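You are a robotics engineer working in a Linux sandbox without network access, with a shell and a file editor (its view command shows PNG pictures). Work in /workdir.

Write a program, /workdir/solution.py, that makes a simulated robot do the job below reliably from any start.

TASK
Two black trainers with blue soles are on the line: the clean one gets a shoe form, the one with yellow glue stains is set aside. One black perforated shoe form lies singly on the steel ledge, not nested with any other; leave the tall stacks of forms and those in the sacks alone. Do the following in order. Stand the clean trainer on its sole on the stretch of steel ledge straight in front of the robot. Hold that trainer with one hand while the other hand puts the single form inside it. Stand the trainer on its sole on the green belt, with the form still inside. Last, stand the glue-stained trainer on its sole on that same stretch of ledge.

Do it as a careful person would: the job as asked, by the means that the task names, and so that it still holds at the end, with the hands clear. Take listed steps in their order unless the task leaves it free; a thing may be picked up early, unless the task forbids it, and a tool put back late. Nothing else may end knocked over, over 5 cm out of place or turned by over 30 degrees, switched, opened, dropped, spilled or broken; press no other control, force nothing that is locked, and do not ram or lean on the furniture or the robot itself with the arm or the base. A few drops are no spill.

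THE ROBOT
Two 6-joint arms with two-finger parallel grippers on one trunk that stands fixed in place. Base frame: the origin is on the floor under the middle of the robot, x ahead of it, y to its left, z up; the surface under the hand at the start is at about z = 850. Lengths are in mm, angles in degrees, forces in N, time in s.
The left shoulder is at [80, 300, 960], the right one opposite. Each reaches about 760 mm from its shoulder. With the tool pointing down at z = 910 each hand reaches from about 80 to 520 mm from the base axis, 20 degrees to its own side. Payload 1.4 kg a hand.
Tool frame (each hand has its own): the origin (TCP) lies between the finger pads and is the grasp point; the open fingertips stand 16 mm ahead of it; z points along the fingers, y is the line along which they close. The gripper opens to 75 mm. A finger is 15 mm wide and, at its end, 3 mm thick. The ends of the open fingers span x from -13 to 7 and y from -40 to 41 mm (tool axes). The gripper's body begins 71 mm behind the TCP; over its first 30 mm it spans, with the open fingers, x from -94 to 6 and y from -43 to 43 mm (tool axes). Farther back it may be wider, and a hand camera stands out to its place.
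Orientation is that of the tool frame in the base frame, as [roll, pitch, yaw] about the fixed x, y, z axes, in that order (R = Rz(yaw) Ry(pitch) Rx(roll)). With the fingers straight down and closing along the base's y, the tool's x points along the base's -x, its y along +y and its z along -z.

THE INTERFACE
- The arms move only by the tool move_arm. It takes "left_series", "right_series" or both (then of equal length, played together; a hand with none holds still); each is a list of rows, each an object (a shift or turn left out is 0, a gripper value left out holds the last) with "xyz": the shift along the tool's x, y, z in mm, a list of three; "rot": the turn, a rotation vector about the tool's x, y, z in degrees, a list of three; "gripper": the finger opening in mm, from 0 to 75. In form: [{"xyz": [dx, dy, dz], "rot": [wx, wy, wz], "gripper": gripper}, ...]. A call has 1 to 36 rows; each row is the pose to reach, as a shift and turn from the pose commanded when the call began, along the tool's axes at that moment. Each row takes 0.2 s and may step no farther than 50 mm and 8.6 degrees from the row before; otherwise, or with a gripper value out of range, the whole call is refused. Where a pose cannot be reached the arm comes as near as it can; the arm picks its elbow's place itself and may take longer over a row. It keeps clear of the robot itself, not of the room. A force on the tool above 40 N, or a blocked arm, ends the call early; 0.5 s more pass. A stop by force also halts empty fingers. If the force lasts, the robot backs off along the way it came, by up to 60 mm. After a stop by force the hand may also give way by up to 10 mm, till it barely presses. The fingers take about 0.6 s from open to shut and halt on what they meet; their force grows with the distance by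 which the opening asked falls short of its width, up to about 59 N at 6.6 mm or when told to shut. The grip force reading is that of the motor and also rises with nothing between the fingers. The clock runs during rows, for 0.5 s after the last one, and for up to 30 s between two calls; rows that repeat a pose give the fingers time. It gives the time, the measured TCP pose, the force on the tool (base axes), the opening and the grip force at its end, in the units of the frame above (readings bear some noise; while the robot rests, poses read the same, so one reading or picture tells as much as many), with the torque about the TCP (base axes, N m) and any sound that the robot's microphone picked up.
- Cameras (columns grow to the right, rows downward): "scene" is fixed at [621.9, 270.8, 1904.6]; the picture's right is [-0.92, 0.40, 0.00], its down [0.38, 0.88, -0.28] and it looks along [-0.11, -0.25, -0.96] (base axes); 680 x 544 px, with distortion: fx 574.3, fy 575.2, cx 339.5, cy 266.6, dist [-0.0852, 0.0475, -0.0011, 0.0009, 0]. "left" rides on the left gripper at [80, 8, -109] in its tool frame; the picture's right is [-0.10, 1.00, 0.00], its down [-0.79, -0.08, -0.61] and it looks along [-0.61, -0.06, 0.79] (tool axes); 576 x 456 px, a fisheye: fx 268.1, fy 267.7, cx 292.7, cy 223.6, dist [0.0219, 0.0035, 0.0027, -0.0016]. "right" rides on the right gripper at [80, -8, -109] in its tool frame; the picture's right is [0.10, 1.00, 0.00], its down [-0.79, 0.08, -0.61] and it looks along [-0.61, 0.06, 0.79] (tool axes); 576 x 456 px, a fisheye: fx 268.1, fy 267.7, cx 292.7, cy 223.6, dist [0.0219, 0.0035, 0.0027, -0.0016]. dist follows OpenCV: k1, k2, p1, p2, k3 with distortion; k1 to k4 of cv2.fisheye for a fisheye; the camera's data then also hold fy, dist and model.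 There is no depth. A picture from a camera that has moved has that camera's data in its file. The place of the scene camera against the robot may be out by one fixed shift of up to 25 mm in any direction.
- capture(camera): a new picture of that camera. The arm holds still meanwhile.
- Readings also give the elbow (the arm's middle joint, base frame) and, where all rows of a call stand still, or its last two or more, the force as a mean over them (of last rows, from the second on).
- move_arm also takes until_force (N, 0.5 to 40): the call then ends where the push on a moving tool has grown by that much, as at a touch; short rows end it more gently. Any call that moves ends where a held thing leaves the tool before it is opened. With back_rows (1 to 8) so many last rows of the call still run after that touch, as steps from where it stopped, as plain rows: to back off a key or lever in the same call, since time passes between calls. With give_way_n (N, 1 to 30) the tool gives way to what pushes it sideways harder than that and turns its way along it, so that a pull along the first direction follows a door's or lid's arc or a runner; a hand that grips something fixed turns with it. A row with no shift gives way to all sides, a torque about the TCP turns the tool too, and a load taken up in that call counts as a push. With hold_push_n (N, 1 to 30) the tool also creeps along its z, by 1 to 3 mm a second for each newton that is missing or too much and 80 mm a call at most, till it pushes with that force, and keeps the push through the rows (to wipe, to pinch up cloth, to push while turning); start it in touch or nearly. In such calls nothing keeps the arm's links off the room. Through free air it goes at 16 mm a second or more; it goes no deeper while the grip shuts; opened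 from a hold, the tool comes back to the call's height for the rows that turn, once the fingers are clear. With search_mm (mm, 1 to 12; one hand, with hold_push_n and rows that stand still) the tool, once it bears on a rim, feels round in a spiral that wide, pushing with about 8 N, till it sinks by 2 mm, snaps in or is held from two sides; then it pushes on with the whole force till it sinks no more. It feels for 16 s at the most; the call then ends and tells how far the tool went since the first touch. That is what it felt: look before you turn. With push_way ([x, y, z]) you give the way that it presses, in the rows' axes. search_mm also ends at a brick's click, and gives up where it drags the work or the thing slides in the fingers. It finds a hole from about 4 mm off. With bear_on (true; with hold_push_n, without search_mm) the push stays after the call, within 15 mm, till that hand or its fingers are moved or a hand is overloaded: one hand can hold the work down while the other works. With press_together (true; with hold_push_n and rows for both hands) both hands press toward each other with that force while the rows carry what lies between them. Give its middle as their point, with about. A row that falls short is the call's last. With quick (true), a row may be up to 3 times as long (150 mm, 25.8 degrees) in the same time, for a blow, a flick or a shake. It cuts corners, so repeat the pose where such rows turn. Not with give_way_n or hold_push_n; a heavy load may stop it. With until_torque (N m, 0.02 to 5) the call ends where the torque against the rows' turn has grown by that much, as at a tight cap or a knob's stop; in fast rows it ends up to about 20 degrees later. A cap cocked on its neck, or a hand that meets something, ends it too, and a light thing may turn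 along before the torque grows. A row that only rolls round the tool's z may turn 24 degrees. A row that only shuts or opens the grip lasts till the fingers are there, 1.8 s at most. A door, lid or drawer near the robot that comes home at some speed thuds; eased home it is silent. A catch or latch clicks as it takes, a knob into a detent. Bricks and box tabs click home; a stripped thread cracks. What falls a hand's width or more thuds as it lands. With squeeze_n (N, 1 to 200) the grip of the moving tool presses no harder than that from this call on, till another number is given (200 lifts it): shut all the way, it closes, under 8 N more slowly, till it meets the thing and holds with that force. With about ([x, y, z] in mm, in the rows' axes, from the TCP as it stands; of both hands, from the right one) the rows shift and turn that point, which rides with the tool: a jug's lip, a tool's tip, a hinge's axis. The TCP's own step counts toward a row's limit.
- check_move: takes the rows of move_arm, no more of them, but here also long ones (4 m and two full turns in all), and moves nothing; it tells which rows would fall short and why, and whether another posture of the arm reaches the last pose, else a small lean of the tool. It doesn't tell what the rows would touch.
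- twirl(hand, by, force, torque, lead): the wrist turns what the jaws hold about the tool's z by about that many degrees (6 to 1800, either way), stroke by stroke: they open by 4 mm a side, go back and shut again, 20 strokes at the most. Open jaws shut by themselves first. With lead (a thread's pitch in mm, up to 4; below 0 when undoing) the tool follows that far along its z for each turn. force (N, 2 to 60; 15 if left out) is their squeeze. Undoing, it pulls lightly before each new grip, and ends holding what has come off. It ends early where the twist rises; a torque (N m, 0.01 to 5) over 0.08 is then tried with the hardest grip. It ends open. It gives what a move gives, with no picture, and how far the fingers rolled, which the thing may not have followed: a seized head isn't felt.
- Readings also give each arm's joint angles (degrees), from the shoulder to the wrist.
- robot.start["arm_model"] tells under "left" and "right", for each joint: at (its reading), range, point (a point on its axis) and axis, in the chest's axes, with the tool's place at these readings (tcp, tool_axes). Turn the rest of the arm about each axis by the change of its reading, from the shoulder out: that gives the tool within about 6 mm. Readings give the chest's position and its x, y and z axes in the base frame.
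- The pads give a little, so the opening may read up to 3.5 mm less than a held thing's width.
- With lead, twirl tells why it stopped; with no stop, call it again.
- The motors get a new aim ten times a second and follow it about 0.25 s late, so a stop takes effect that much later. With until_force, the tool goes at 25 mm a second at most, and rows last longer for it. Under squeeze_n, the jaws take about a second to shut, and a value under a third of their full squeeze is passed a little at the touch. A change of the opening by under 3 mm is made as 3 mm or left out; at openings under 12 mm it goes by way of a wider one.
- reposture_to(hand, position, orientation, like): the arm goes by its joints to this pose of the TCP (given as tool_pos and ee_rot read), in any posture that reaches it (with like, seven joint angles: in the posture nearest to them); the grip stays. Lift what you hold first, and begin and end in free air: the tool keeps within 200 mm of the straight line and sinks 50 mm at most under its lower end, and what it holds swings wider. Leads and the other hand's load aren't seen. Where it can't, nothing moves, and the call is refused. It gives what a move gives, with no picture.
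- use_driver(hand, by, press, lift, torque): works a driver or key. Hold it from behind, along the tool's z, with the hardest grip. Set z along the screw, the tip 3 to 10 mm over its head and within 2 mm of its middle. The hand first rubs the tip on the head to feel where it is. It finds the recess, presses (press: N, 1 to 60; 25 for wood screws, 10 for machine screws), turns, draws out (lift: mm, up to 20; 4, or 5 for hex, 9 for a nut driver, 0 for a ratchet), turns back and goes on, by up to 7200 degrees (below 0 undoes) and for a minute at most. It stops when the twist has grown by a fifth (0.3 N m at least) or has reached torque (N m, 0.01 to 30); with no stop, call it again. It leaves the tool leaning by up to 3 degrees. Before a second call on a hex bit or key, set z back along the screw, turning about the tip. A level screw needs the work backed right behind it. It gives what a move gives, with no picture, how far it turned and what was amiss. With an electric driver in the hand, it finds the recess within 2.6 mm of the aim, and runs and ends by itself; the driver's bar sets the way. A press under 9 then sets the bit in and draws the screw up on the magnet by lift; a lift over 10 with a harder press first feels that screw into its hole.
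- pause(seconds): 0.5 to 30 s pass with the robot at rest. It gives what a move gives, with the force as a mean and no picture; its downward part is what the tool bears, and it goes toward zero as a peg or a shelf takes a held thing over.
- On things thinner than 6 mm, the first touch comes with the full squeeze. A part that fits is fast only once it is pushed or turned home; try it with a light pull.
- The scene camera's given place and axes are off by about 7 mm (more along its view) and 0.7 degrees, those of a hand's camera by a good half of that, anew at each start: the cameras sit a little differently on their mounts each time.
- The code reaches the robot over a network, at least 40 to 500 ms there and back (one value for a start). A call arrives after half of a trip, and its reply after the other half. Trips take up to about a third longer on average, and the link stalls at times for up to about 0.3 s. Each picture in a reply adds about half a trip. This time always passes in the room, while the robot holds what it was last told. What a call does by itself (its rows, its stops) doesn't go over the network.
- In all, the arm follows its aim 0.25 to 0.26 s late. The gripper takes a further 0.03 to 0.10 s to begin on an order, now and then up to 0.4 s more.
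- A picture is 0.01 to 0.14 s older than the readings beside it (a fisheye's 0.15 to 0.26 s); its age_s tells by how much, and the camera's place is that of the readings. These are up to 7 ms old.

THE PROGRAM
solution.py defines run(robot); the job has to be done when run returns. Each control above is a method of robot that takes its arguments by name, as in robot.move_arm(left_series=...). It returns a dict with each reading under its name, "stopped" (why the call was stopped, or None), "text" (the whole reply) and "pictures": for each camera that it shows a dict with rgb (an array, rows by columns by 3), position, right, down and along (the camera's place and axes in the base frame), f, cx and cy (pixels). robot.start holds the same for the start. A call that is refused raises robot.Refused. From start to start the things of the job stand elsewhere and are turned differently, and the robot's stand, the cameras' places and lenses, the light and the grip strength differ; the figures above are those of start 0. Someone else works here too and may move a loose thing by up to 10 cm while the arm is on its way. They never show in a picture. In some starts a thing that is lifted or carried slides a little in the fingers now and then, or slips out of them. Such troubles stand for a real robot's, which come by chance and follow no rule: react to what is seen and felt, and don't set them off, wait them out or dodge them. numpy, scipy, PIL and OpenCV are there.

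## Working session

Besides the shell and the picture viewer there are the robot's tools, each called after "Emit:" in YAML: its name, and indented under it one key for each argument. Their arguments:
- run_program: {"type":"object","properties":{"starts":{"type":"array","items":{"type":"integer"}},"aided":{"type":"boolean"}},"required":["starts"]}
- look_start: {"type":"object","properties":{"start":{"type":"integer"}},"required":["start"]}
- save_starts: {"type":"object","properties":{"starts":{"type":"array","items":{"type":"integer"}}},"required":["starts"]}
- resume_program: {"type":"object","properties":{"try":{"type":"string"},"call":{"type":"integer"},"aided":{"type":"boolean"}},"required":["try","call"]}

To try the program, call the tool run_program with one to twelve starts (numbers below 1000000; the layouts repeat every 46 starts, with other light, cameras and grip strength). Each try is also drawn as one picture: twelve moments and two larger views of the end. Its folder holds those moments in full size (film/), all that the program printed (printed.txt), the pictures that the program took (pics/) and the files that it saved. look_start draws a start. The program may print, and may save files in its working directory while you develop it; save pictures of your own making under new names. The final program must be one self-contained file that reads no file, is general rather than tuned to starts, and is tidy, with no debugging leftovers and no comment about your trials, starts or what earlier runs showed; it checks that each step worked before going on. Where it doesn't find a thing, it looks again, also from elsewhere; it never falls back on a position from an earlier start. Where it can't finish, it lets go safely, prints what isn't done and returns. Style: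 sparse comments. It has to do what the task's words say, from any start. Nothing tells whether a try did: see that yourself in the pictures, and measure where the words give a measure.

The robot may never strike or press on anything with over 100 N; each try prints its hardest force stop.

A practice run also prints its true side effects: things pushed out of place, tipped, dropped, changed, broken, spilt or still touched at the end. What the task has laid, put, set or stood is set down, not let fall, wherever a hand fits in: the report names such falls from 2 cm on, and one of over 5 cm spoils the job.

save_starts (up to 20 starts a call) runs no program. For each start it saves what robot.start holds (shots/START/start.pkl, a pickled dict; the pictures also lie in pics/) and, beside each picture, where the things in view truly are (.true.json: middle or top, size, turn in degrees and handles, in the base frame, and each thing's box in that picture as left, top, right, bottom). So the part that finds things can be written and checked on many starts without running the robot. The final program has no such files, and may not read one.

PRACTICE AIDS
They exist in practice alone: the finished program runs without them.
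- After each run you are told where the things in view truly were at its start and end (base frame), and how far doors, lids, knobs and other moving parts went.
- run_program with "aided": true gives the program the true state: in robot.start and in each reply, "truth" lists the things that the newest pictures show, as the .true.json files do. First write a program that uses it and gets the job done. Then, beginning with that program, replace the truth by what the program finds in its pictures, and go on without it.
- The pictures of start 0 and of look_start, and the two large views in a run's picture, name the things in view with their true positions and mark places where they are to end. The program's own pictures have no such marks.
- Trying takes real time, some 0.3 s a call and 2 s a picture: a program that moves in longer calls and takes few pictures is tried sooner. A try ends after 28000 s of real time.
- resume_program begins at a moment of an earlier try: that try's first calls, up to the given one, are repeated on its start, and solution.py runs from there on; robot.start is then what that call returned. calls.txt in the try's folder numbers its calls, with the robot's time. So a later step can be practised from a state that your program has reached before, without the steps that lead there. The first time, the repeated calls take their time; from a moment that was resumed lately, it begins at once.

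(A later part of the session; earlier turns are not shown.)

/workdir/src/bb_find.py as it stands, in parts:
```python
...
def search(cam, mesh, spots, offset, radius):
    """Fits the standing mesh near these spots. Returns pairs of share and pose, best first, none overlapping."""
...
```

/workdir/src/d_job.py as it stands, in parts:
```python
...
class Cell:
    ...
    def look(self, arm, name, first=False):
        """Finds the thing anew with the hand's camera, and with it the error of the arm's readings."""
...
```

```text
real s 1205 calls 252 {'move_arm': 713, 'reposture_to': 2, 'pause': 95, 'capture': 245}

start 2: the program ran to its end; ended at 473 s after 321 calls; force stops 0; side effects: none; picture: runs/022_start2/film.png
truly, at the start (base frame, mm): trainer middle [813.0, 119.0, 903.0], turned 150.0 degrees; steel ledge top [430.0, -50.0, 850.0], turned -90.0 degrees; shoe form middle [370.0, -28.0, 869.0], turned -45.0 degrees; glue-stained trainer middle [713.0, -185.0, 903.0], turned 42.0 degrees; shoe form middle [436.0, 296.0, 884.0], turned -78.0 degrees; shoe form middle [436.0, 296.0, 892.0], turned -78.0 degrees; shoe form middle [436.0, 296.0, 877.0], turned -78.0 degrees; shoe form middle [436.0, 296.0, 899.0], turned -78.0 degrees; shoe form middle [436.0, 296.0, 869.0], turned -78.0 degrees; shoe form middle [436.0, 296.0, 906.0], turned -78.0 degrees; shoe form middle [436.0, 296.0, 914.0], turned -78.0 degrees; shoe form middle [436.0, 296.0, 921.0], turned -78.0 degrees; shoe form middle [436.0, 296.0, 929.0], turned -78.0 degrees; shoe form middle [436.0, 296.0, 936.0], turned -78.0 degrees; shoe form middle [436.0, 296.0, 944.0], turned -78.0 degrees; shoe form middle [436.0, 296.0, 951.0], turned -78.0 degrees
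truly, at the end (base frame, mm): trainer middle [762.0, 109.0, 903.0], turned -74.0 degrees; steel ledge top [430.0, -50.0, 850.0], turned -90.0 degrees; shoe form middle [724.0, 98.0, 889.0], turned -75.0 degrees; glue-stained trainer middle [441.0, -6.0, 905.0], turned 45.0 degrees; shoe form middle [435.0, 296.0, 1040.0], turned -77.0 degrees; shoe form middle [435.0, 296.0, 1033.0], turned -77.0 degrees; shoe form middle [435.0, 296.0, 1047.0], turned -77.0 degrees; shoe form middle [435.0, 296.0, 1025.0], turned -77.0 degrees; shoe form middle [435.0, 296.0, 1055.0], turned -77.0 degrees; shoe form middle [435.0, 296.0, 1018.0], turned -77.0 degrees; shoe form middle [435.0, 296.0, 1062.0], turned -77.0 degrees; shoe form middle [435.0, 296.0, 1010.0], turned -77.0 degrees; shoe form middle [435.0, 296.0, 1070.0], turned -77.0 degrees; shoe form middle [435.0, 296.0, 1003.0], turned -77.0 degrees; shoe form middle [435.0, 296.0, 1077.0], turned -77.0 degrees; shoe form middle [435.0, 296.0, 995.0], turned -77.0 degrees
truly, parts that move: lacing dial turns from 0 (shut) to 180 (open) degrees: 0 at the start, 0 to 23.4 on the way, 23.4 at the end; shoe tongue turns from -62 (shut) to 60 (open) degrees: -19.7 at the start, -39.4 to 44.6 on the way, -19.9 at the end; lacing dial turns from 0 (shut) to 180 (open) degrees: -0 at the start, -0 to -0 on the way, -0 at the end; shoe tongue turns from -62 (shut) to 60 (open) degrees: -13.3 at the start, -13.3 to -13.3 on the way, -13.3 at the end; lacing dial turns from 0 (shut) to 180 (open) degrees: 0 at the start, 0 to 0 on the way, 0 at the end; shoe tongue turns from -62 (shut) to 60 (open) degrees: -21.4 at the start, -21.4 to -21.4 on the way, -21.4 at the end; lacing dial turns from 0 (shut) to 180 (open) degrees: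 -0 at the start, -0 to -0 on the way, -0 at the end; shoe tongue turns from -62 (shut) to 60 (open) degrees: -13.6 at the start, -13.6 to -13.6 on the way, -13.6 at the end
real s 860 calls 321 {'move_arm': 653, 'reposture_to': 2, 'pause': 95, 'capture': 63}

start 11: the program ran to its end; ended at 537 s after 341 calls; force stops 0; side effects: none; picture: runs/022_start11/film.png
truly, at the start (base frame, mm): trainer middle [814.0, 146.0, 903.0], turned 48.0 degrees; steel ledge top [430.0, -50.0, 850.0], turned -90.0 degrees; shoe form middle [447.0, 59.0, 869.0], turned -165.0 degrees; green belt top [840.0, 100.0, 848.0], turned -90.0 degrees; glue-stained trainer middle [769.0, -146.0, 903.0], turned -37.0 degrees; shoe form middle [436.0, 296.0, 884.0], turned -78.0 degrees; shoe form middle [436.0, 296.0, 892.0], turned -78.0 degrees; shoe form middle [436.0, 296.0, 877.0], turned -78.0 degrees; shoe form middle [436.0, 296.0, 899.0], turned -78.0 degrees; shoe form middle [436.0, 296.0, 869.0], turned -78.0 degrees; shoe form middle [436.0, 296.0, 906.0], turned -78.0 degrees; shoe form middle [436.0, 296.0, 914.0], turned -78.0 degrees; shoe form middle [436.0, 296.0, 921.0], turned -78.0 degrees; shoe form middle [436.0, 296.0, 929.0], turned -78.0 degrees; shoe form middle [436.0, 296.0, 936.0], turned -78.0 degrees; shoe form middle [436.0, 296.0, 944.0], turned -78.0 degrees
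truly, at the end (base frame, mm): trainer middle [770.0, 109.0, 903.0], turned -75.0 degrees; steel ledge top [430.0, -50.0, 850.0], turned -90.0 degrees; shoe form middle [731.0, 97.0, 889.0], turned -77.0 degrees; glue-stained trainer middle [442.0, -15.0, 905.0], turned -15.0 degrees; shoe form middle [434.0, 297.0, 1032.0], turned -79.0 degrees; shoe form middle [434.0, 297.0, 1025.0], turned -79.0 degrees; shoe form middle [434.0, 297.0, 1040.0], turned -79.0 degrees; shoe form middle [434.0, 297.0, 1018.0], turned -79.0 degrees; shoe form middle [434.0, 297.0, 1047.0], turned -79.0 degrees; shoe form middle [434.0, 297.0, 1010.0], turned -79.0 degrees; shoe form middle [434.0, 297.0, 1055.0], turned -79.0 degrees; shoe form middle [435.0, 297.0, 1003.0], turned -79.0 degrees; shoe form middle [434.0, 297.0, 1062.0], turned -79.0 degrees; shoe form middle [434.0, 297.0, 995.0], turned -80.0 degrees; shoe form middle [434.0, 297.0, 1069.0], turned -79.0 degrees; shoe form middle [434.0, 297.0, 988.0], turned -80.0 degrees
truly, parts that move: lacing dial turns from 0 (shut) to 180 (open) degrees: 0 at the start, 0 to 46.5 on the way, 0 at the end; shoe tongue turns from -62 (shut) to 60 (open) degrees: -19.7 at the start, -21.4 to 45.7 on the way, -18.9 at the end; lacing dial's pull-up release slides from 0 (shut) to 3 (open) mm: 0.6 at the start, 0.5 to 0.9 on the way, 0.9 at the end
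real s 1389 calls 341 {'move_arm': 1065, 'reposture_to': 2, 'pause': 178, 'capture': 93}

start 28: the program ran to its end; ended at 132 s after 74 calls; force stops 0; side effects: none; picture: runs/022_start28/film.png
truly, at the start (base frame, mm): trainer middle [782.0, 167.0, 903.0], turned -123.0 degrees; steel ledge top [480.0, 0.0, 850.0], turned -90.0 degrees; shoe form middle [532.0, 89.0, 869.0], turned -114.0 degrees; glue-stained trainer middle [807.0, -133.0, 903.0], turned -77.0 degrees; shoe form middle [486.0, 346.0, 884.0], turned -78.0 degrees; shoe form middle [486.0, 346.0, 892.0], turned -78.0 degrees; shoe form middle [486.0, 346.0, 877.0], turned -78.0 degrees; shoe form middle [486.0, 346.0, 899.0], turned -78.0 degrees; shoe form middle [486.0, 346.0, 869.0], turned -78.0 degrees; shoe form middle [486.0, 346.0, 906.0], turned -78.0 degrees; shoe form middle [486.0, 346.0, 914.0], turned -78.0 degrees; shoe form middle [486.0, 346.0, 921.0], turned -78.0 degrees; shoe form middle [486.0, 346.0, 929.0], turned -78.0 degrees; shoe form middle [486.0, 346.0, 936.0], turned -78.0 degrees; shoe form middle [486.0, 346.0, 944.0], turned -78.0 degrees; shoe form middle [486.0, 346.0, 951.0], turned -78.0 degrees
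truly, at the end (base frame, mm): trainer middle [782.0, 167.0, 903.0], turned -123.0 degrees; steel ledge top [480.0, 0.0, 850.0], turned -90.0 degrees; shoe form middle [651.0, 51.0, 868.0], turned -130.0 degrees; glue-stained trainer middle [807.0, -133.0, 903.0], turned -77.0 degrees; shoe form middle [485.0, 346.0, 1040.0], turned -77.0 degrees; shoe form middle [485.0, 346.0, 1047.0], turned -77.0 degrees; shoe form middle [485.0, 346.0, 1033.0], turned -77.0 degrees; shoe form middle [485.0, 346.0, 1025.0], turned -77.0 degrees; shoe form middle [485.0, 346.0, 1055.0], turned -77.0 degrees; shoe form middle [485.0, 346.0, 1018.0], turned -77.0 degrees; shoe form middle [485.0, 346.0, 1062.0], turned -77.0 degrees; shoe form middle [485.0, 346.0, 1010.0], turned -77.0 degrees; shoe form middle [485.0, 346.0, 1070.0], turned -77.0 degrees; shoe form middle [485.0, 346.0, 1003.0], turned -77.0 degrees; shoe form middle [485.0, 346.0, 1077.0], turned -77.0 degrees; shoe form middle [485.0, 346.0, 995.0], turned -77.0 degrees
truly, parts that move: shoe tongue turns from -62 (shut) to 60 (open) degrees: -19.7 at the start, -19.7 to -19.7 on the way, -19.7 at the end; lacing dial turns from 0 (shut) to 180 (open) degrees: 0 at the start, 0 to 0 on the way, 0 at the end
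Setback: the left hand has no hold on the form
Setback: the left hand has no hold on the form
Setback: found no way to bring the trainer and the form together
Setback: found no way to bring the trainer and the form together
Setback: found no way to bring the trainer and the form together
Setback: found no way to bring the trainer and the form together
Setback: found no way to bring the trainer and the form together
Setback: found no way to bring the trainer and the form together
Setback: found no way to bring the trainer and the form together
Setback: found no way to bring the trainer and the form together
Setback: found no way to bring the trainer and the form together
Setback: found no way to bring the trainer and the form together
Not done: stand the clean trainer on the ledge and put the form in
Not done: stand the clean trainer on the belt
Not done: stand the stained trainer on the ledge
real s 242 calls 74 {'move_arm': 104, 'reposture_to': 2, 'pause': 11, 'capture': 61}

start 33: the program ran to its end; ended at 128 s after 66 calls; force stops 0; side effects: none; picture: runs/022_start33/film.png
truly, at the start (base frame, mm): trainer middle [760.0, 83.0, 903.0], turned -27.0 degrees; steel ledge top [480.0, 0.0, 850.0], turned -90.0 degrees; shoe form middle [508.0, 91.0, 869.0], turned 6.0 degrees; green belt top [890.0, 150.0, 848.0], turned -90.0 degrees; glue-stained trainer middle [740.0, -241.0, 903.0], turned 157.0 degrees; shoe form middle [486.0, 346.0, 884.0], turned -78.0 degrees; shoe form middle [486.0, 346.0, 892.0], turned -78.0 degrees; shoe form middle [486.0, 346.0, 877.0], turned -78.0 degrees; shoe form middle [486.0, 346.0, 899.0], turned -78.0 degrees; shoe form middle [486.0, 346.0, 869.0], turned -78.0 degrees; shoe form middle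 [486.0, 346.0, 906.0], turned -78.0 degrees; shoe form middle [486.0, 346.0, 914.0], turned -78.0 degrees; shoe form middle [486.0, 346.0, 921.0], turned -78.0 degrees; shoe form middle [486.0, 346.0, 929.0], turned -78.0 degrees; shoe form middle [486.0, 346.0, 936.0], turned -78.0 degrees; shoe form middle [486.0, 346.0, 944.0], turned -78.0 degrees
truly, at the end (base frame, mm): trainer middle [760.0, 83.0, 903.0], turned -27.0 degrees; steel ledge top [480.0, 0.0, 850.0], turned -90.0 degrees; shoe form middle [513.0, -116.0, 869.0], turned 17.0 degrees; green belt top [890.0, 150.0, 848.0], turned -90.0 degrees; glue-stained trainer middle [740.0, -241.0, 903.0], turned 157.0 degrees; shoe form middle [485.0, 346.0, 1040.0], turned -77.0 degrees; shoe form middle [485.0, 346.0, 1047.0], turned -77.0 degrees; shoe form middle [485.0, 346.0, 1033.0], turned -77.0 degrees; shoe form middle [485.0, 346.0, 1055.0], turned -77.0 degrees; shoe form middle [485.0, 346.0, 1025.0], turned -77.0 degrees; shoe form middle [485.0, 346.0, 1062.0], turned -77.0 degrees; shoe form middle [485.0, 346.0, 1018.0], turned -77.0 degrees; shoe form middle [485.0, 346.0, 1070.0], turned -77.0 degrees; shoe form middle [485.0, 346.0, 1010.0], turned -77.0 degrees; shoe form middle [485.0, 346.0, 1077.0], turned -77.0 degrees; shoe form middle [485.0, 346.0, 1003.0], turned -77.0 degrees
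truly, parts that move: shoe tongue turns from -62 (shut) to 60 (open) degrees: -19.7 at the start, -19.7 to -19.7 on the way, -19.7 at the end
Setback: the form is not where it was
Setback: found no way to bring the trainer and the form together
Setback: found no way to bring the trainer and the form together
Setback: found no way to bring the trainer and the form together
Setback: found no way to bring the trainer and the form together
Setback: found no way to bring the trainer and the form together
Setback: found no way to bring the trainer and the form together
Setback: found no way to bring the trainer and the form together
Setback: found no way to bring the trainer and the form together
Setback: found no way to bring the trainer and the form together
Setback: found no way to bring the trainer and the form together
Setback: found no way to bring the trainer and the form together
Not done: stand the clean trainer on the ledge and put the form in
Not done: stand the clean trainer on the belt
Not done: stand the stained trainer on the ledge
real s 228 calls 66 {'move_arm': 84, 'reposture_to': 2, 'pause': 8, 'capture': 68}

start 37: the program ran to its end; ended at 664 s after 362 calls; force stops 0; side effects: shoe is still touched; picture: runs/022_start37/film.png
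truly, at the start (base frame, mm): trainer middle [799.0, 249.0, 903.0], turned 90.0 degrees; steel ledge top [430.0, 150.0, 850.0], turned -90.0 degrees; shoe form middle [377.0, 289.0, 869.0], turned -158.0 degrees; glue-stained trainer middle [791.0, -93.0, 903.0], turned -158.0 degrees; shoe form middle [427.0, -245.0, 884.0], turned -100.0 degrees; shoe form middle [427.0, -245.0, 892.0], turned -100.0 degrees; shoe form middle [427.0, -245.0, 877.0], turned -100.0 degrees; shoe form middle [427.0, -245.0, 869.0], turned -100.0 degrees; shoe form middle [427.0, -245.0, 899.0], turned -100.0 degrees; shoe form middle [427.0, -245.0, 906.0], turned -100.0 degrees; shoe form middle [427.0, -245.0, 914.0], turned -100.0 degrees; shoe form middle [487.0, -357.0, 884.0], turned -104.0 degrees; shoe form middle [487.0, -357.0, 877.0], turned -104.0 degrees; shoe form middle [487.0, -357.0, 892.0], turned -104.0 degrees; shoe form middle [427.0, -245.0, 921.0], turned -100.0 degrees; shoe form middle [487.0, -357.0, 869.0], turned -104.0 degrees
truly, at the end (base frame, mm): trainer middle [771.0, 264.0, 903.0], turned -60.0 degrees; steel ledge top [430.0, 150.0, 850.0], turned -90.0 degrees; shoe form middle [743.0, 247.0, 889.0], turned -56.0 degrees; glue-stained trainer middle [793.0, -91.0, 903.0], turned -157.0 degrees; shoe tongue middle [795.0, -94.0, 916.0], turned to -19.4 degrees (shut -62.0, open 60.0); lacing dial middle [812.0, -136.0, 929.0], turned to 0.0 degrees (shut 0.0, open 180.0); shoe tongue middle [774.0, 265.0, 917.0], turned to -16.4 degrees (shut -62.0, open 60.0); shoe form middle [435.0, 496.0, 1047.0], turned -77.0 degrees; shoe form middle [435.0, 496.0, 1040.0], turned -77.0 degrees; shoe form middle [435.0, 496.0, 1055.0], turned -77.0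 degrees; shoe form middle [435.0, 496.0, 1033.0], turned -77.0 degrees; shoe form middle [435.0, 496.0, 1062.0], turned -77.0 degrees; shoe form middle [435.0, 496.0, 1070.0], turned -77.0 degrees; shoe form middle [435.0, 496.0, 1025.0], turned -77.0 degrees; shoe form middle [435.0, 496.0, 1018.0], turned -77.0 degrees; shoe form middle [435.0, 496.0, 1077.0], turned -77.0 degrees
truly, parts that move: lacing dial turns from 0 (shut) to 180 (open) degrees: 0 at the start, 0 to 1.3 on the way, 0 at the end; shoe tongue turns from -62 (shut) to 60 (open) degrees: -19.7 at the start, -21.4 to 60 on the way, -19.4 at the end; shoe tongue turns from -62 (shut) to 60 (open) degrees: -21.4 at the start, -21.4 to -21.2 on the way, -21.2 at the end; shoe tongue turns from -62 (shut) to 60 (open) degrees: -16.4 at the start, -16.4 to -16.4 on the way, -16.4 at the end; shoe tongue turns from -62 (shut) to 60 (open) degrees: -19.6 at the start, -19.6 to -19.6 on the way, -19.6 at the end; shoe tongue turns from -62 (shut) to 60 (open) degrees: -19.4 at the start, -19.4 to -19.4 on the way, -19.4 at the end; shoe tongue turns from -62 (shut) to 60 (open) degrees: -19.4 at the start, -19.4 to -19.4 on the way, -19.4 at the end
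Setback: the right arm stopped: stopped in row 6 (right hand): the arm was blocked; the commanded pose is now the measured one
Setback: the right arm stopped: stopped in row 1 (right hand): the arm was blocked; the commanded pose is now the measured one
Setback: the right arm stopped: stopped in row 6 (right hand): the arm was blocked; the commanded pose is now the measured one
Setback: the right arm stopped: stopped in row 2 (right hand): the arm was blocked; the commanded pose is now the measured one
Setback: the right arm stopped: stopped in row 2 (right hand): the arm was blocked; the commanded pose is now the measured one
Setback: the right arm stopped: stopped in row 1 (right hand): the arm was blocked; the commanded pose is now the measured one
Setback: the right arm stopped: stopped in row 3 (right hand): the arm was blocked (hand on something outside); the commanded pose is now the measured one
Setback: the right arm stopped: stopped in row 3 (right hand): the arm was blocked; the commanded pose is now the measured one
Setback: the right arm stopped: stopped in row 1 (right hand): the arm was blocked; the commanded pose is now the measured one
Setback: the right arm stopped: stopped in row 4 (right hand): the arm was blocked; the commanded pose is now the measured one
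Setback: the right arm stopped: stopped in row 3 (right hand): the arm was blocked; the commanded pose is now the measured one
Setback: the right arm stopped: stopped in row 6 (right hand): the arm was blocked; the commanded pose is now the measured one
Setback: the right arm stopped: stopped in row 1 (right hand): the arm was blocked; the commanded pose is now the measured one
Setback: the right arm stopped: stopped in row 1 (right hand): the arm was blocked (hand on something outside); the commanded pose is now the measured one
Not done: stand the stained trainer on the ledge
real s 978 calls 362 {'move_arm': 739, 'reposture_to': 13, 'pause': 88, 'capture': 68}

start 39: the program ran to its end; ended at 549 s after 322 calls; force stops 0; side effects: none; picture: runs/022_start39/film.png
truly, at the start (base frame, mm): trainer middle [762.0, 92.0, 903.0], turned -10.0 degrees; steel ledge top [430.0, -50.0, 850.0], turned -90.0 degrees; shoe form middle [419.0, 69.0, 869.0], turned -89.0 degrees; green belt top [840.0, 100.0, 848.0], turned -90.0 degrees; glue-stained trainer middle [802.0, -166.0, 903.0], turned 82.0 degrees; shoe form middle [436.0, 296.0, 884.0], turned -78.0 degrees; shoe form middle [436.0, 296.0, 892.0], turned -78.0 degrees; shoe form middle [436.0, 296.0, 877.0], turned -78.0 degrees; shoe form middle [436.0, 296.0, 899.0], turned -78.0 degrees; shoe form middle [436.0, 296.0, 869.0], turned -78.0 degrees; shoe form middle [436.0, 296.0, 906.0], turned -78.0 degrees; shoe form middle [436.0, 296.0, 914.0], turned -78.0 degrees; shoe form middle [436.0, 296.0, 921.0], turned -78.0 degrees; shoe form middle [436.0, 296.0, 929.0], turned -78.0 degrees; shoe form middle [436.0, 296.0, 936.0], turned -78.0 degrees; shoe form middle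 [436.0, 296.0, 944.0], turned -78.0 degrees
truly, at the end (base frame, mm): trainer middle [442.0, -63.0, 918.0], turned 45.0 degrees; steel ledge top [430.0, -50.0, 850.0], turned -90.0 degrees; shoe form middle [342.0, -108.0, 869.0], turned -177.0 degrees; green belt top [840.0, 100.0, 848.0], turned -90.0 degrees; glue-stained trainer middle [802.0, -166.0, 903.0], turned 82.0 degrees; shoe form middle [435.0, 296.0, 1040.0], turned -77.0 degrees; shoe form middle [435.0, 296.0, 1033.0], turned -77.0 degrees; shoe form middle [435.0, 296.0, 1047.0], turned -77.0 degrees; shoe form middle [435.0, 296.0, 1025.0], turned -77.0 degrees; shoe form middle [435.0, 296.0, 1055.0], turned -77.0 degrees; shoe form middle [435.0, 296.0, 1018.0], turned -77.0 degrees; shoe form middle [435.0, 296.0, 1062.0], turned -77.0 degrees; shoe form middle [435.0, 296.0, 1010.0], turned -77.0 degrees; shoe form middle [435.0, 296.0, 1070.0], turned -77.0 degrees; shoe form middle [435.0, 296.0, 1003.0], turned -77.0 degrees; shoe form middle [435.0, 296.0, 1077.0], turned -77.0 degrees
truly, parts that move: shoe tongue turns from -62 (shut) to 60 (open) degrees: -19.7 at the start, -25.7 to -15.7 on the way, -18.5 at the end; lacing dial turns from 0 (shut) to 180 (open) degrees: 0 at the start, 0 to 3.3 on the way, 3.2 at the end; shoe tongue turns from -62 (shut) to 60 (open) degrees: -19.7 at the start, -19.7 to -19.7 on the way, -19.7 at the end; shoe tongue turns from -62 (shut) to 60 (open) degrees: -21.4 at the start, -21.4 to -21.4 on the way, -21.4 at the end; lacing dial turns from 0 (shut) to 180 (open) degrees: 0 at the start, 0 to 0 on the way, 0 at the end; lacing dial turns from 0 (shut) to 180 (open) degrees: 0 at the start, 0 to 0 on the way, 0 at the end; lacing dial's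 pull-up release slides from 0 (shut) to 3 (open) mm: -0 at the start, -0 to -0 on the way, -0 at the end; shoe tongue turns from -62 (shut) to 60 (open) degrees: -19.2 at the start, -19.2 to -19.2 on the way, -19.2 at the end
Setback: the right hand has no hold on the form
Setback: the left arm stopped: stopped in row 1 (left hand): the held thing left the tool; the commanded pose is now the measured one
Setback: the clean is not where it was
Setback: did not find: form
Setback: did not find: form
Setback: did not find: form
Setback: did not find: form
Setback: did not find: form
Setback: did not find: form
Setback: did not find: form
Setback: did not find: form
Setback: did not find: form
Setback: did not find: form
Setback: did not find: form
Not done: stand the clean trainer on the ledge and put the form in
Not done: stand the clean trainer on the belt
Not done: stand the stained trainer on the ledge
real s 1232 calls 322 {'move_arm': 763, 'reposture_to': 3, 'pause': 88, 'capture': 199}

start 43: the program ran to its end; ended at 568 s after 303 calls; force stops 0; side effects: none; picture: runs/022_start43/film.png
truly, at the start (base frame, mm): trainer middle [750.0, 115.0, 903.0], turned -102.0 degrees; steel ledge top [430.0, -50.0, 850.0], turned -90.0 degrees; shoe form middle [457.0, 69.0, 869.0], turned 28.0 degrees; green belt top [840.0, 100.0, 848.0], turned -90.0 degrees; glue-stained trainer middle [834.0, -204.0, 903.0], turned -97.0 degrees; shoe form middle [436.0, 296.0, 884.0], turned -78.0 degrees; shoe form middle [436.0, 296.0, 892.0], turned -78.0 degrees; shoe form middle [436.0, 296.0, 877.0], turned -78.0 degrees; shoe form middle [436.0, 296.0, 899.0], turned -78.0 degrees; shoe form middle [436.0, 296.0, 869.0], turned -78.0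 degrees; shoe form middle [436.0, 296.0, 906.0], turned -78.0 degrees; shoe form middle [436.0, 296.0, 914.0], turned -78.0 degrees; shoe form middle [436.0, 296.0, 921.0], turned -78.0 degrees; shoe form middle [436.0, 296.0, 929.0], turned -78.0 degrees; shoe form middle [436.0, 296.0, 936.0], turned -78.0 degrees; shoe form middle [436.0, 296.0, 944.0], turned -78.0 degrees
truly, at the end (base frame, mm): trainer middle [409.0, -153.0, 907.0], turned -166.0 degrees; steel ledge top [430.0, -50.0, 850.0], turned -90.0 degrees; shoe form middle [499.0, -282.0, 870.0], turned 17.0 degrees; green belt top [840.0, 100.0, 848.0], turned -90.0 degrees; glue-stained trainer middle [834.0, -204.0, 903.0], turned -97.0 degrees; shoe form middle [435.0, 296.0, 1040.0], turned -77.0 degrees; shoe form middle [435.0, 296.0, 1047.0], turned -77.0 degrees; shoe form middle [435.0, 296.0, 1033.0], turned -77.0 degrees; shoe form middle [435.0, 296.0, 1055.0], turned -77.0 degrees; shoe form middle [435.0, 296.0, 1025.0], turned -77.0 degrees; shoe form middle [435.0, 296.0, 1062.0], turned -77.0 degrees; shoe form middle [435.0, 296.0, 1018.0], turned -77.0 degrees; shoe form middle [435.0, 296.0, 1070.0], turned -77.0 degrees; shoe form middle [435.0, 296.0, 1010.0], turned -77.0 degrees; shoe form middle [435.0, 296.0, 1077.0], turned -77.0 degrees; shoe form middle [435.0, 296.0, 1003.0], turned -77.0 degrees
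truly, parts that move: shoe tongue turns from -62 (shut) to 60 (open) degrees: -19.7 at the start, -19.7 to -19 on the way, -19 at the end; lacing dial turns from 0 (shut) to 180 (open) degrees: 0 at the start, 0 to 0 on the way, 0 at the end
Setback: did not find: form
Setback: did not find: form
Setback: did not find: form
Setback: did not find: form
Setback: did not find: form
Setback: did not find: form
Setback: did not find: form
Setback: did not find: form
Setback: did not find: form
Setback: did not find: form
Setback: did not find: form
Setback: did not find: form
Setback: did not find: form
Setback: did not find: form
Not done: stand the clean trainer on the ledge and put the form in
Not done: stand the clean trainer on the belt
Not done: stand the stained trainer on the ledge
real s 1123 calls 303 {'move_arm': 631, 'reposture_to': 2, 'pause': 78, 'capture': 235}

start 13: the program ran to its end; ended at 503 s after 279 calls; force stops 0; side effects: none; picture: runs/022_start13/film.png
truly, at the start (base frame, mm): trainer middle [692.0, 135.0, 903.0], turned 34.0 degrees; steel ledge top [430.0, 50.0, 850.0], turned -90.0 degrees; shoe form middle [450.0, 11.0, 869.0], turned -22.0 degrees; green belt top [840.0, 200.0, 848.0], turned -90.0 degrees; glue-stained trainer middle [720.0, -205.0, 903.0], turned 67.0 degrees; shoe form middle [436.0, 396.0, 884.0], turned -78.0 degrees; shoe form middle [436.0, 396.0, 892.0], turned -78.0 degrees; shoe form middle [436.0, 396.0, 877.0], turned -78.0 degrees; shoe form middle [436.0, 396.0, 899.0], turned -78.0 degrees; shoe form middle [436.0, 396.0, 869.0], turned -78.0 degrees; shoe form middle [436.0, 396.0, 906.0], turned -78.0 degrees; shoe form middle [436.0, 396.0, 914.0], turned -78.0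 degrees; shoe form middle [436.0, 396.0, 921.0], turned -78.0 degrees; shoe form middle [436.0, 396.0, 929.0], turned -78.0 degrees; shoe form middle [436.0, 396.0, 936.0], turned -78.0 degrees; shoe form middle [436.0, 396.0, 944.0], turned -78.0 degrees
truly, at the end (base frame, mm): trainer middle [455.0, 215.0, 905.0], turned 76.0 degrees; steel ledge top [430.0, 50.0, 850.0], turned -90.0 degrees; shoe form middle [438.0, 302.0, 869.0], turned 67.0 degrees; green belt top [840.0, 200.0, 848.0], turned -90.0 degrees; glue-stained trainer middle [720.0, -205.0, 903.0], turned 67.0 degrees; shoe form middle [427.0, -345.0, 1048.0], turned -100.0 degrees; shoe form middle [427.0, -345.0, 1055.0], turned -100.0 degrees; shoe form middle [427.0, -345.0, 1040.0], turned -100.0 degrees; shoe form middle [427.0, -345.0, 1063.0], turned -100.0 degrees; shoe form middle [427.0, -345.0, 1033.0], turned -100.0 degrees; shoe form middle [426.0, -345.0, 1025.0], turned -100.0 degrees; shoe form middle [426.0, -345.0, 1018.0], turned -100.0 degrees; shoe form middle [426.0, -345.0, 1010.0], turned -100.0 degrees; shoe form middle [427.0, -345.0, 1003.0], turned -100.0 degrees; shoe form middle [427.0, -345.0, 995.0], turned -100.0 degrees; shoe form middle [427.0, -345.0, 988.0], turned -100.0 degrees
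truly, parts that move: lacing dial turns from 0 (shut) to 180 (open) degrees: 0 at the start, 0 to 48.1 on the way, 44.5 at the end; shoe tongue turns from -62 (shut) to 60 (open) degrees: -19.7 at the start, -24.1 to -17.4 on the way, -21.9 at the end
Setback: the form is not where it was
Setback: did not find: form
Setback: did not find: form
Setback: did not find: form
Setback: did not find: form
Setback: did not find: form
Setback: did not find: form
Setback: did not find: form
Setback: did not find: form
Setback: did not find: form
Setback: did not find: form
Setback: did not find: form
Setback: did not find: form
Setback: did not find: form
Not done: stand the clean trainer on the ledge and put the form in
Not done: stand the clean trainer on the belt
Not done: stand the stained trainer on the ledge
real s 1054 calls 279 {'move_arm': 584, 'reposture_to': 2, 'pause': 77, 'capture': 222}
```

```bash
cd /workdir
for r in 0 28; do echo == $r; dev/lg 022_start$r | grep -v -E "SNAP|SETBACK found|world|OVERVIEW" | head -22 | cut -c1-170; done
```

```text
== 0
 0 0 TRUE clean 801 183 903 h-160 t0 z848 | form 478 0 869 h-33 t0 z850 | stained 809 -122 903 h-100 t0 z848
 25 17 survey ledge 437.0 -315.0 375.0 [430.0, 50.0] [100 91 89 100 99 95 100 99 93] [np.float64(0.95), np.float64(0.95)]
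 25 17 MOVE form left form0/65 497,165,-105 3.2
 37 21 look#3 form 1.00 [1 -1.2 -0.2 8 -8.3 7.7 0.1] tcp [-7.2 -2.7 83.6] lead [1 -1 -3]
 40 24 look#4 form 0.97 [1.4 -0.7 -0.3 7.9 4.1 1.3 -0 ] tcp [-17.6 -5.1 38.9] lead [-0 0 -3]
 43 28 look#5 form 0.81 [1.2 -0.8 -0.5 8.4 2.8 -1.7 0.2] tcp [-19.6 -0.4 20.4] lead [-1 2 -6]
 46 30 SETBACK the left hand has no hold on the form
 46 30 taken l lead [-2 2 -6] F [-4 4 0] gap 23.6
 46 30 letgo l lead [-2 2 -6] F [-4 4 0] gap 23.6
 56 37 TRUE form 536 -22 869 h-10 t0 z850
 56 37 MOVE form right form0/52 377,45,90 3.3
 70 41 look#7 form 0.97 [0.5 2.5 2.1 1 -5.1 0.2 -1.4] tcp [-16.3 -1.6 74.8] lead [2 2 -3]
 75 46 look#8 form 0.72 [0.6 2.6 2.2 -0.1 1.8 -0.6 -0.1] tcp [-22.7 -0.3 32.9] lead [1 1 3]
 78 50 look#9 form 0.69 [0.6 2.5 2.6 0.1 1.1 -1.3 -0.2] tcp [-22.7 0.8 20.1] lead [0 -1 -2]
 83 52 SETBACK the right hand has no hold on the form
 83 52 taken r lead [0 0 -1] F [2 2 1] gap 0.0
 83 52 letgo r lead [0 0 -1] F [2 2 1] gap 0.0
 95 59 TRUE form 626 -42 868 h-21 t1 z848
== 28
 0 0 TRUE clean 782 167 903 h-33 t0 z848 | form 532 89 869 h-24 t0 z850 | stained 807 -133 903 h13 t0 z848
 23 17 survey ledge 494.0 -365.0 315.0 [480.0, 0.0] [100 79 93 100 99 98 100 94 98] [np.float64(0.94), np.float64(0.93)]
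 23 17 MOVE form left form0/65 454,-65,-45 4.1
 36 21 look#3 form 1.00 [1.8 1.4 1.4 1.1 -10.7 -0.1 -0.9] tcp [-11 7.4 76.2] lead [2 -4 -2]
 40 26 look#4 form 1.00 [2.8 1.7 1.5 0.9 0.7 -2.7 0 ] tcp [-20.2 1.6 38 ] lead [-0 -3 9]
 43 30 look#5 form 0.91 [2.6 1.3 1.4 0.8 1 -0.4 0.1] tcp [-20 -0.9 23.4] lead [-0 -1 1]
 45 33 look#6 form 0.90 [2.7 1.3 1.3 1 0.4 0.4 0 ] tcp [-18.9 -0.9 20.8] lead [1 -1 -4]
 50 35 SETBACK the left hand has no hold on the form
 50 35 taken l lead [-2 1 -4] F [-2 1 0] gap 0.0
 50 35 letgo l lead [-2 1 -4] F [-2 1 0] gap 0.0
 60 42 TRUE form 599 74 869 h-4 t0 z849
 60 42 MOVE form left form0/52 454,-95,-45 4.6
 72 46 TRUE c.ngue -19.7 | c.dial 0
 72 46 look#8 form 0.97 [-0.4 0.2 1 0.4 -10 -2.9 -0.6] tcp [-13.1 7.2 74.1] lead [2 -4 -2]
 76 51 look#9 form 0.78 [-0.5 0.3 0.9 -0.1 0.4 -0.3 0.1] tcp [-20.2 -0.3 40.8] lead [2 0 9]
 79 55 look#10 form 0.80 [-0.5 -0.2 1.3 -0.3 0.9 -0.6 -0.3] tcp [-24.1 1.4 18.2] lead [1 1 5]
 85 57 SETBACK the left hand has no hold on the form
 85 57 taken l lead [1 1 4] F [1 -1 -0] gap 0.0
 85 57 letgo l lead [1 1 4] F [1 -1 -0] gap 0.0
 95 64 TRUE form 651 51 868 h-40 t1 z848
```

```bash
cd /workdir; cat > dev/st_form.py <<'E'
import glob,re,sys
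for f in sorted(glob.glob('/workdir/runs/0%s_*/log.txt'%sys.argv[1])):
    g=None
    for l in open(f):
        m=re.search(r'(MOVE form|FILL) (\w+) (\S+)',l)
        if m: g=m.group(3);look=None
        elif 'MOVE' in l: g=None
        m=re.search(r'look#\d+ form (\S+) \[(.*?)\] tcp \[(.*?)\] lead \[(.*?)\]',l)
        if m: look=m
        m=re.search(r'taken . lead \[(.*?)\] F \[(.*?)\] gap (\S+)',l)
        if m and g and look:
            t=[round(float(x)) for x in look.group(3).split()]
            if t[2]<50: print(g,f.split('/')[-2].replace('_start','_'),look.group(1),'ez',look.group(2).split()[3],t,'lead',m.group(1).split()[2],'Fz',m.group(2).split()[2],'gap',m.group(3))
            g=None
E
python dev/st_form.py "2[012]" | sort
```

```text
form-0/80 020_20 0.83 ez 5.4 [-24, -1, 20] lead -13. Fz 3. gap 65.3
form-0/80 021_0 0.82 ez -0.5 [-22, 0, 19] lead -8. Fz 3. gap 66.1
form-0/80 021_17 0.89 ez -3.8 [-21, -1, 19] lead -1. Fz 0. gap 66.3
form-0/80 021_25 0.83 ez 4.5 [-25, -1, 20] lead -11. Fz 1. gap 65.2
form-0/82 022_7 0.94 ez 0.6 [-22, -2, 19] lead -5. Fz 2. gap 66.0
form-0/82 022_7 0.97 ez 0.7 [-23, 0, 19] lead -8. Fz 4. gap 65.6
form-0/82 022_7 1.00 ez 0.6 [-22, 1, 19] lead -7. Fz 3. gap 66.0
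form-0/85 021_17 0.94 ez 3.7 [-14, -2, 19] lead -5. Fz 2. gap 67.8
form-0/89 022_11 1.00 ez -0.2 [-21, 0, 19] lead 4. Fz 0. gap 66.1
form-0/89 022_17 1.00 ez 0.9 [-21, 0, 18] lead 0. Fz 1. gap 65.8
form-0/89 022_2 0.93 ez 5. [-20, -1, 18] lead -10. Fz 4. gap 66.3
form-0/89 022_37 0.97 ez 1.1 [-21, -1, 19] lead -0. Fz 1. gap 65.6
form-0/89 022_7 0.95 ez -0.3 [-21, 1, 18] lead 2. Fz 0. gap 66.0
form-0/89 022_7 0.97 ez -0.1 [-20, 0, 19] lead 1. Fz 1. gap 66.3
form-0/89 022_7 0.97 ez -0.2 [-22, 0, 18] lead 2. Fz 1. gap 65.6
form-0/89 022_7 0.97 ez -0.4 [-21, 1, 18] lead 3. Fz -0. gap 66.0
form-0/89 022_7 0.98 ez 0. [-21, -1, 18] lead 2. Fz 2. gap 66.0
form0/52 021_0 0.67 ez 11.7 [-20, -5, 23] lead -8. Fz 2. gap 61.8
form0/52 022_0 0.69 ez 0.1 [-23, 1, 20] lead -1. Fz 1. gap 0.0
form0/52 022_28 0.80 ez -0.3 [-24, 1, 18] lead 4. Fz -0. gap 0.0
form0/52 022_7 0.62 ez -5.9 [-24, 2, 28] lead -9. Fz 2. gap 63.2
form0/52 022_7 0.78 ez -5.9 [-25, 0, 18] lead -6. Fz 1. gap 0.0
form0/65 020_20 0.52 ez 4.5 [-18, 2, 20] lead -7. Fz 2. gap 74.9
form0/65 020_20 0.67 ez 5.2 [-9, 2, 21] lead -12. Fz 4. gap 68.6
form0/65 021_0 0.71 ez 8.2 [-15, 0, 20] lead 0. Fz -1. gap 4.4
form0/65 022_0 0.81 ez 8.4 [-20, 0, 20] lead -6. Fz 0. gap 23.6
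form0/65 022_28 0.90 ez 1. [-19, -1, 21] lead -4. Fz 0. gap 0.0
form0/65 022_39 0.82 ez -12.4 [-17, 0, 19] lead -1. Fz 0. gap 0.0
form0/65 022_39 0.82 ez 1.6 [-16, 0, 20] lead -5. Fz 2. gap 28.1
form0/65 022_39 0.83 ez 1.3 [-17, 0, 19] lead -9. Fz 1. gap 61.4
form0/80 021_0 1.00 ez 4.6 [-14, -2, 20] lead -6. Fz 2. gap 68.2
form0/80 021_2 0.84 ez 1.8 [-6, -3, 16] lead -1. Fz 0. gap 67.5
form0/80 021_25 0.85 ez 1.3 [-16, 0, 19] lead 0. Fz 1. gap 67.9
form0/80 021_7 0.80 ez -0.2 [-13, 0, 20] lead 0. Fz 1. gap 68.3
form0/80 022_13 0.95 ez 2.9 [-14, 0, 20] lead -5. Fz -0. gap 68.5
form0/80 022_2 0.77 ez 5.9 [-16, 0, 21] lead 0. Fz 1. gap 67.8
form0/80 022_25 0.86 ez 1.4 [-12, 0, 22] lead -5. Fz 2. gap 68.4
form180/52 020_23 0.86 ez 4.2 [-4, 2, 18] lead -12. Fz 3. gap 68.3
form180/52 020_30 0.72 ez -7.2 [0, -1, 20] lead -19. Fz 4. gap 68.3
form180/52 021_14 0.93 ez -3.4 [0, -3, 19] lead 2. Fz 1. gap 68.3
form180/52 021_17 0.83 ez -4.6 [-2, -2, 18] lead -6. Fz 2. gap 68.4
form180/52 022_11 0.46 ez -1.6 [0, 1, 20] lead -1. Fz 1. gap 68.4
form180/52 022_17 0.87 ez -6.3 [-2, 0, 19] lead 2. Fz 1. gap 68.4
form180/52 022_33 0.81 ez 2.9 [-2, -1, 22] lead -2. Fz -1. gap 67.8
form180/65 020_23 0.97 ez -2.5 [-3, -1, 19] lead 1. Fz 0. gap 68.5
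form180/65 022_43 0.97 ez 0.8 [0, 0, 20] lead -0. Fz 1. gap 68.4
form180/65 022_7 0.91 ez -1.2 [-5, 1, 19] lead -7. Fz 4. gap 68.3
form180/70 020_30 0.96 ez 4.4 [-6, 1, 19] lead -5. Fz 2. gap 68.6
form180/70 022_43 1.00 ez -2.5 [-6, 1, 19] lead -2. Fz 1. gap 68.4
form180/80 022_13 1.00 ez -1.7 [-7, 3, 23] lead -2. Fz -1. gap 68.5
form180/80 022_43 1.00 ez 1.1 [-5, -2, 18] lead -6. Fz 1. gap 68.4
form180/85 022_37 1.00 ez 4.6 [-8, -1, 22] lead -4. Fz 2. gap 68.5
form180/90 020_23 0.95 ez 1.8 [-21, 1, 18] lead 0. Fz 0. gap 65.8
form180/90 020_30 1.00 ez 1.3 [-21, 0, 18] lead 4. Fz 0. gap 65.9
form180/90 021_14 0.89 ez 2. [-23, 1, 20] lead 1. Fz 1. gap 65.0
form180/90 021_25 0.95 ez 3.8 [-21, -1, 19] lead -5. Fz 1. gap 65.5
form180/90 021_25 0.97 ez 3.4 [-19, 1, 21] lead -0. Fz -0. gap 66.1
form180/90 021_7 0.92 ez 0. [-19, -4, 20] lead -1. Fz 0. gap 66.3
```

```bash
cd /workdir; for r in 33 43 13; do echo == $r; dev/lg 022_start$r | grep -v -E "SNAP|SETBACK found|OVERVIEW|look#|taken|letgo|followed|did not" | awk '{k=$0; sub(/^ *[0-9]+ +[0-9]+ /,"",k); if(k!=p) print; p=k}' | head -24 | cut -c1-150; done
```

```text
== 33
 0 0 TRUE clean 760 83 903 h63 t0 z848 | form 508 91 869 h96 t0 z850 | stained 740 -241 903 h-113 t0 z848
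 24 17 survey ledge 494.0 -365.0 310.0 [480.0, 0.0] [100 91 92 100 92 89 100 95 94] [np.float64(0.92), np.float64(0.95)]
 24 17 world form 517,89,96 | clean 770,82,63 | stained 750,-244,-114
 24 17 MOVE form left form180/52 434,-125,105 3.6
 38 21 TRUE c.ngue -19.7
 56 39 TRUE form 432 -122 901 h105 t2 z880
 70 48 TRUE form 433 -126 869 h105 t0 z850
 70 48 world form 442,-128,106 | clean 770,81,63 | stained 750,-244,-114
 70 48 MOVE form right form-0/85 534,-215,75 2.2
 80 52 TRUE form 513 -116 869 h107 t0 z850
 80 52 SETBACK the form is not where it was
 85 55 world form 522,-119,107 | clean 770,81,63 | stained 750,-244,-114
 85 61 world form 522,-119,107 | clean 770,82,63 | stained 750,-244,-114
 85 63 world form 522,-119,107 | clean 770,81,63 | stained 750,-244,-114
 85 66 world form 522,-119,107 | clean 770,82,63 | stained 750,-244,-114
== 43
 0 0 TRUE clean 750 115 903 h-12 t0 z848 | form 457 69 869 h118 t0 z850 | stained 834 -204 903 h-7 t0 z848
 25 17 survey ledge 443.0 -400.0 265.0 [430.0, -50.0] [100 88 81 97 93 89 96 98 99] [np.float64(0.82), np.float64(0.95)]
 25 17 world form 463,72,118 | clean 758,119,-11 | stained 843,-202,-7
 25 17 MOVE form left form180/65 463,80,105 3.0
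 54 36 TRUE form 460 76 902 h104 t0 z882
 74 47 TRUE form 462 78 869 h104 t0 z850
 74 47 world form 468,81,104 | clean 758,119,-11 | stained 843,-202,-6
 74 47 MOVE form left form180/80 403,20,150 4.2
 94 57 TRUE form 461 77 869 h102 t0 z850
 101 63 TRUE form 403 21 890 h148 t1 z869
 117 74 TRUE form 408 18 869 h148 t0 z850
 117 74 world form 413,20,148 | clean 758,119,-11 | stained 843,-202,-6
 117 74 MOVE form right form180/70 503,-250,105 2.0
 148 94 TRUE form 501 -256 902 h101 t4 z877
 165 105 TRUE form 504 -258 869 h101 t0 z850
 165 105 world form 510,-258,101 | clean 758,119,-11 | stained 843,-202,-6
 165 105 MOVE clean left tab15/10 383,-160,-90 2.9
 180 109 TRUE c.ngue -19.7
 184 113 TRUE c.dial 0
 203 126 TRUE clean 413 -146 907 h-76 t2 z849 | form in 147 57 22 h107 t2 z849
 219 136 TRUE clean 409 -153 907 h-76 t1 z849 | form in 147 56 21 h107 t1 z850
 237 147 world form 510,-258,101 | clean 384,-160,-90 | stained 843,-202,-6
== 13
 0 0 TRUE clean 692 135 903 h124 t0 z848 | form 450 11 869 h68 t0 z850 | stained 720 -205 903 h157 t0 z848
 25 17 survey ledge 440.0 -315.0 360.0 [430.0, 50.0] [100 85 88 100 95 90 100 93 93] [np.float64(0.92), np.float64(0.93)]
 25 17 world form 457,11,68 | clean 698,137,125 | stained 728,-204,157
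 25 17 MOVE form left form180/70 500,195,-105 2.5
 38 21 TRUE form 447 -70 869 h69 t0 z850
 38 21 SETBACK the form is not where it was
 45 24 world form 454,-70,69 | clean 699,137,124 | stained 728,-204,157
 45 24 MOVE form right form0/80 380,15,75 2.8
 73 46 TRUE form 374 24 894 h73 t1 z873
 88 58 TRUE form 376 28 869 h73 t0 z850
 88 58 world form 383,27,74 | clean 699,137,124 | stained 728,-204,157
 88 58 MOVE form left form180/80 460,255,165 2.3
 118 79 TRUE form 457 252 900 h164 t1 z880
 134 88 TRUE form 461 253 869 h164 t0 z850
 134 88 world form 467,253,164 | clean 699,137,124 | stained 728,-204,157
 134 88 MOVE clean left dial-110/25 440,195,135 4.1
 146 92 TRUE c.dial 0 | c.ngue -19.7
 155 102 TRUE clean 693 135 903 h123 t0 z848 | c.ngue -17.4
 171 114 TRUE clean 454 209 905 h166 t0 z850 | form in 37 -81 19 h157 t0 z850 | c.dial 44.6
 182 124 TRUE clean 455 215 905 h166 t0 z850 | form in 38 -80 19 h157 t0 z850
 200 135 world form 467,253,164 | clean 439,195,135 | stained 728,-204,157
```

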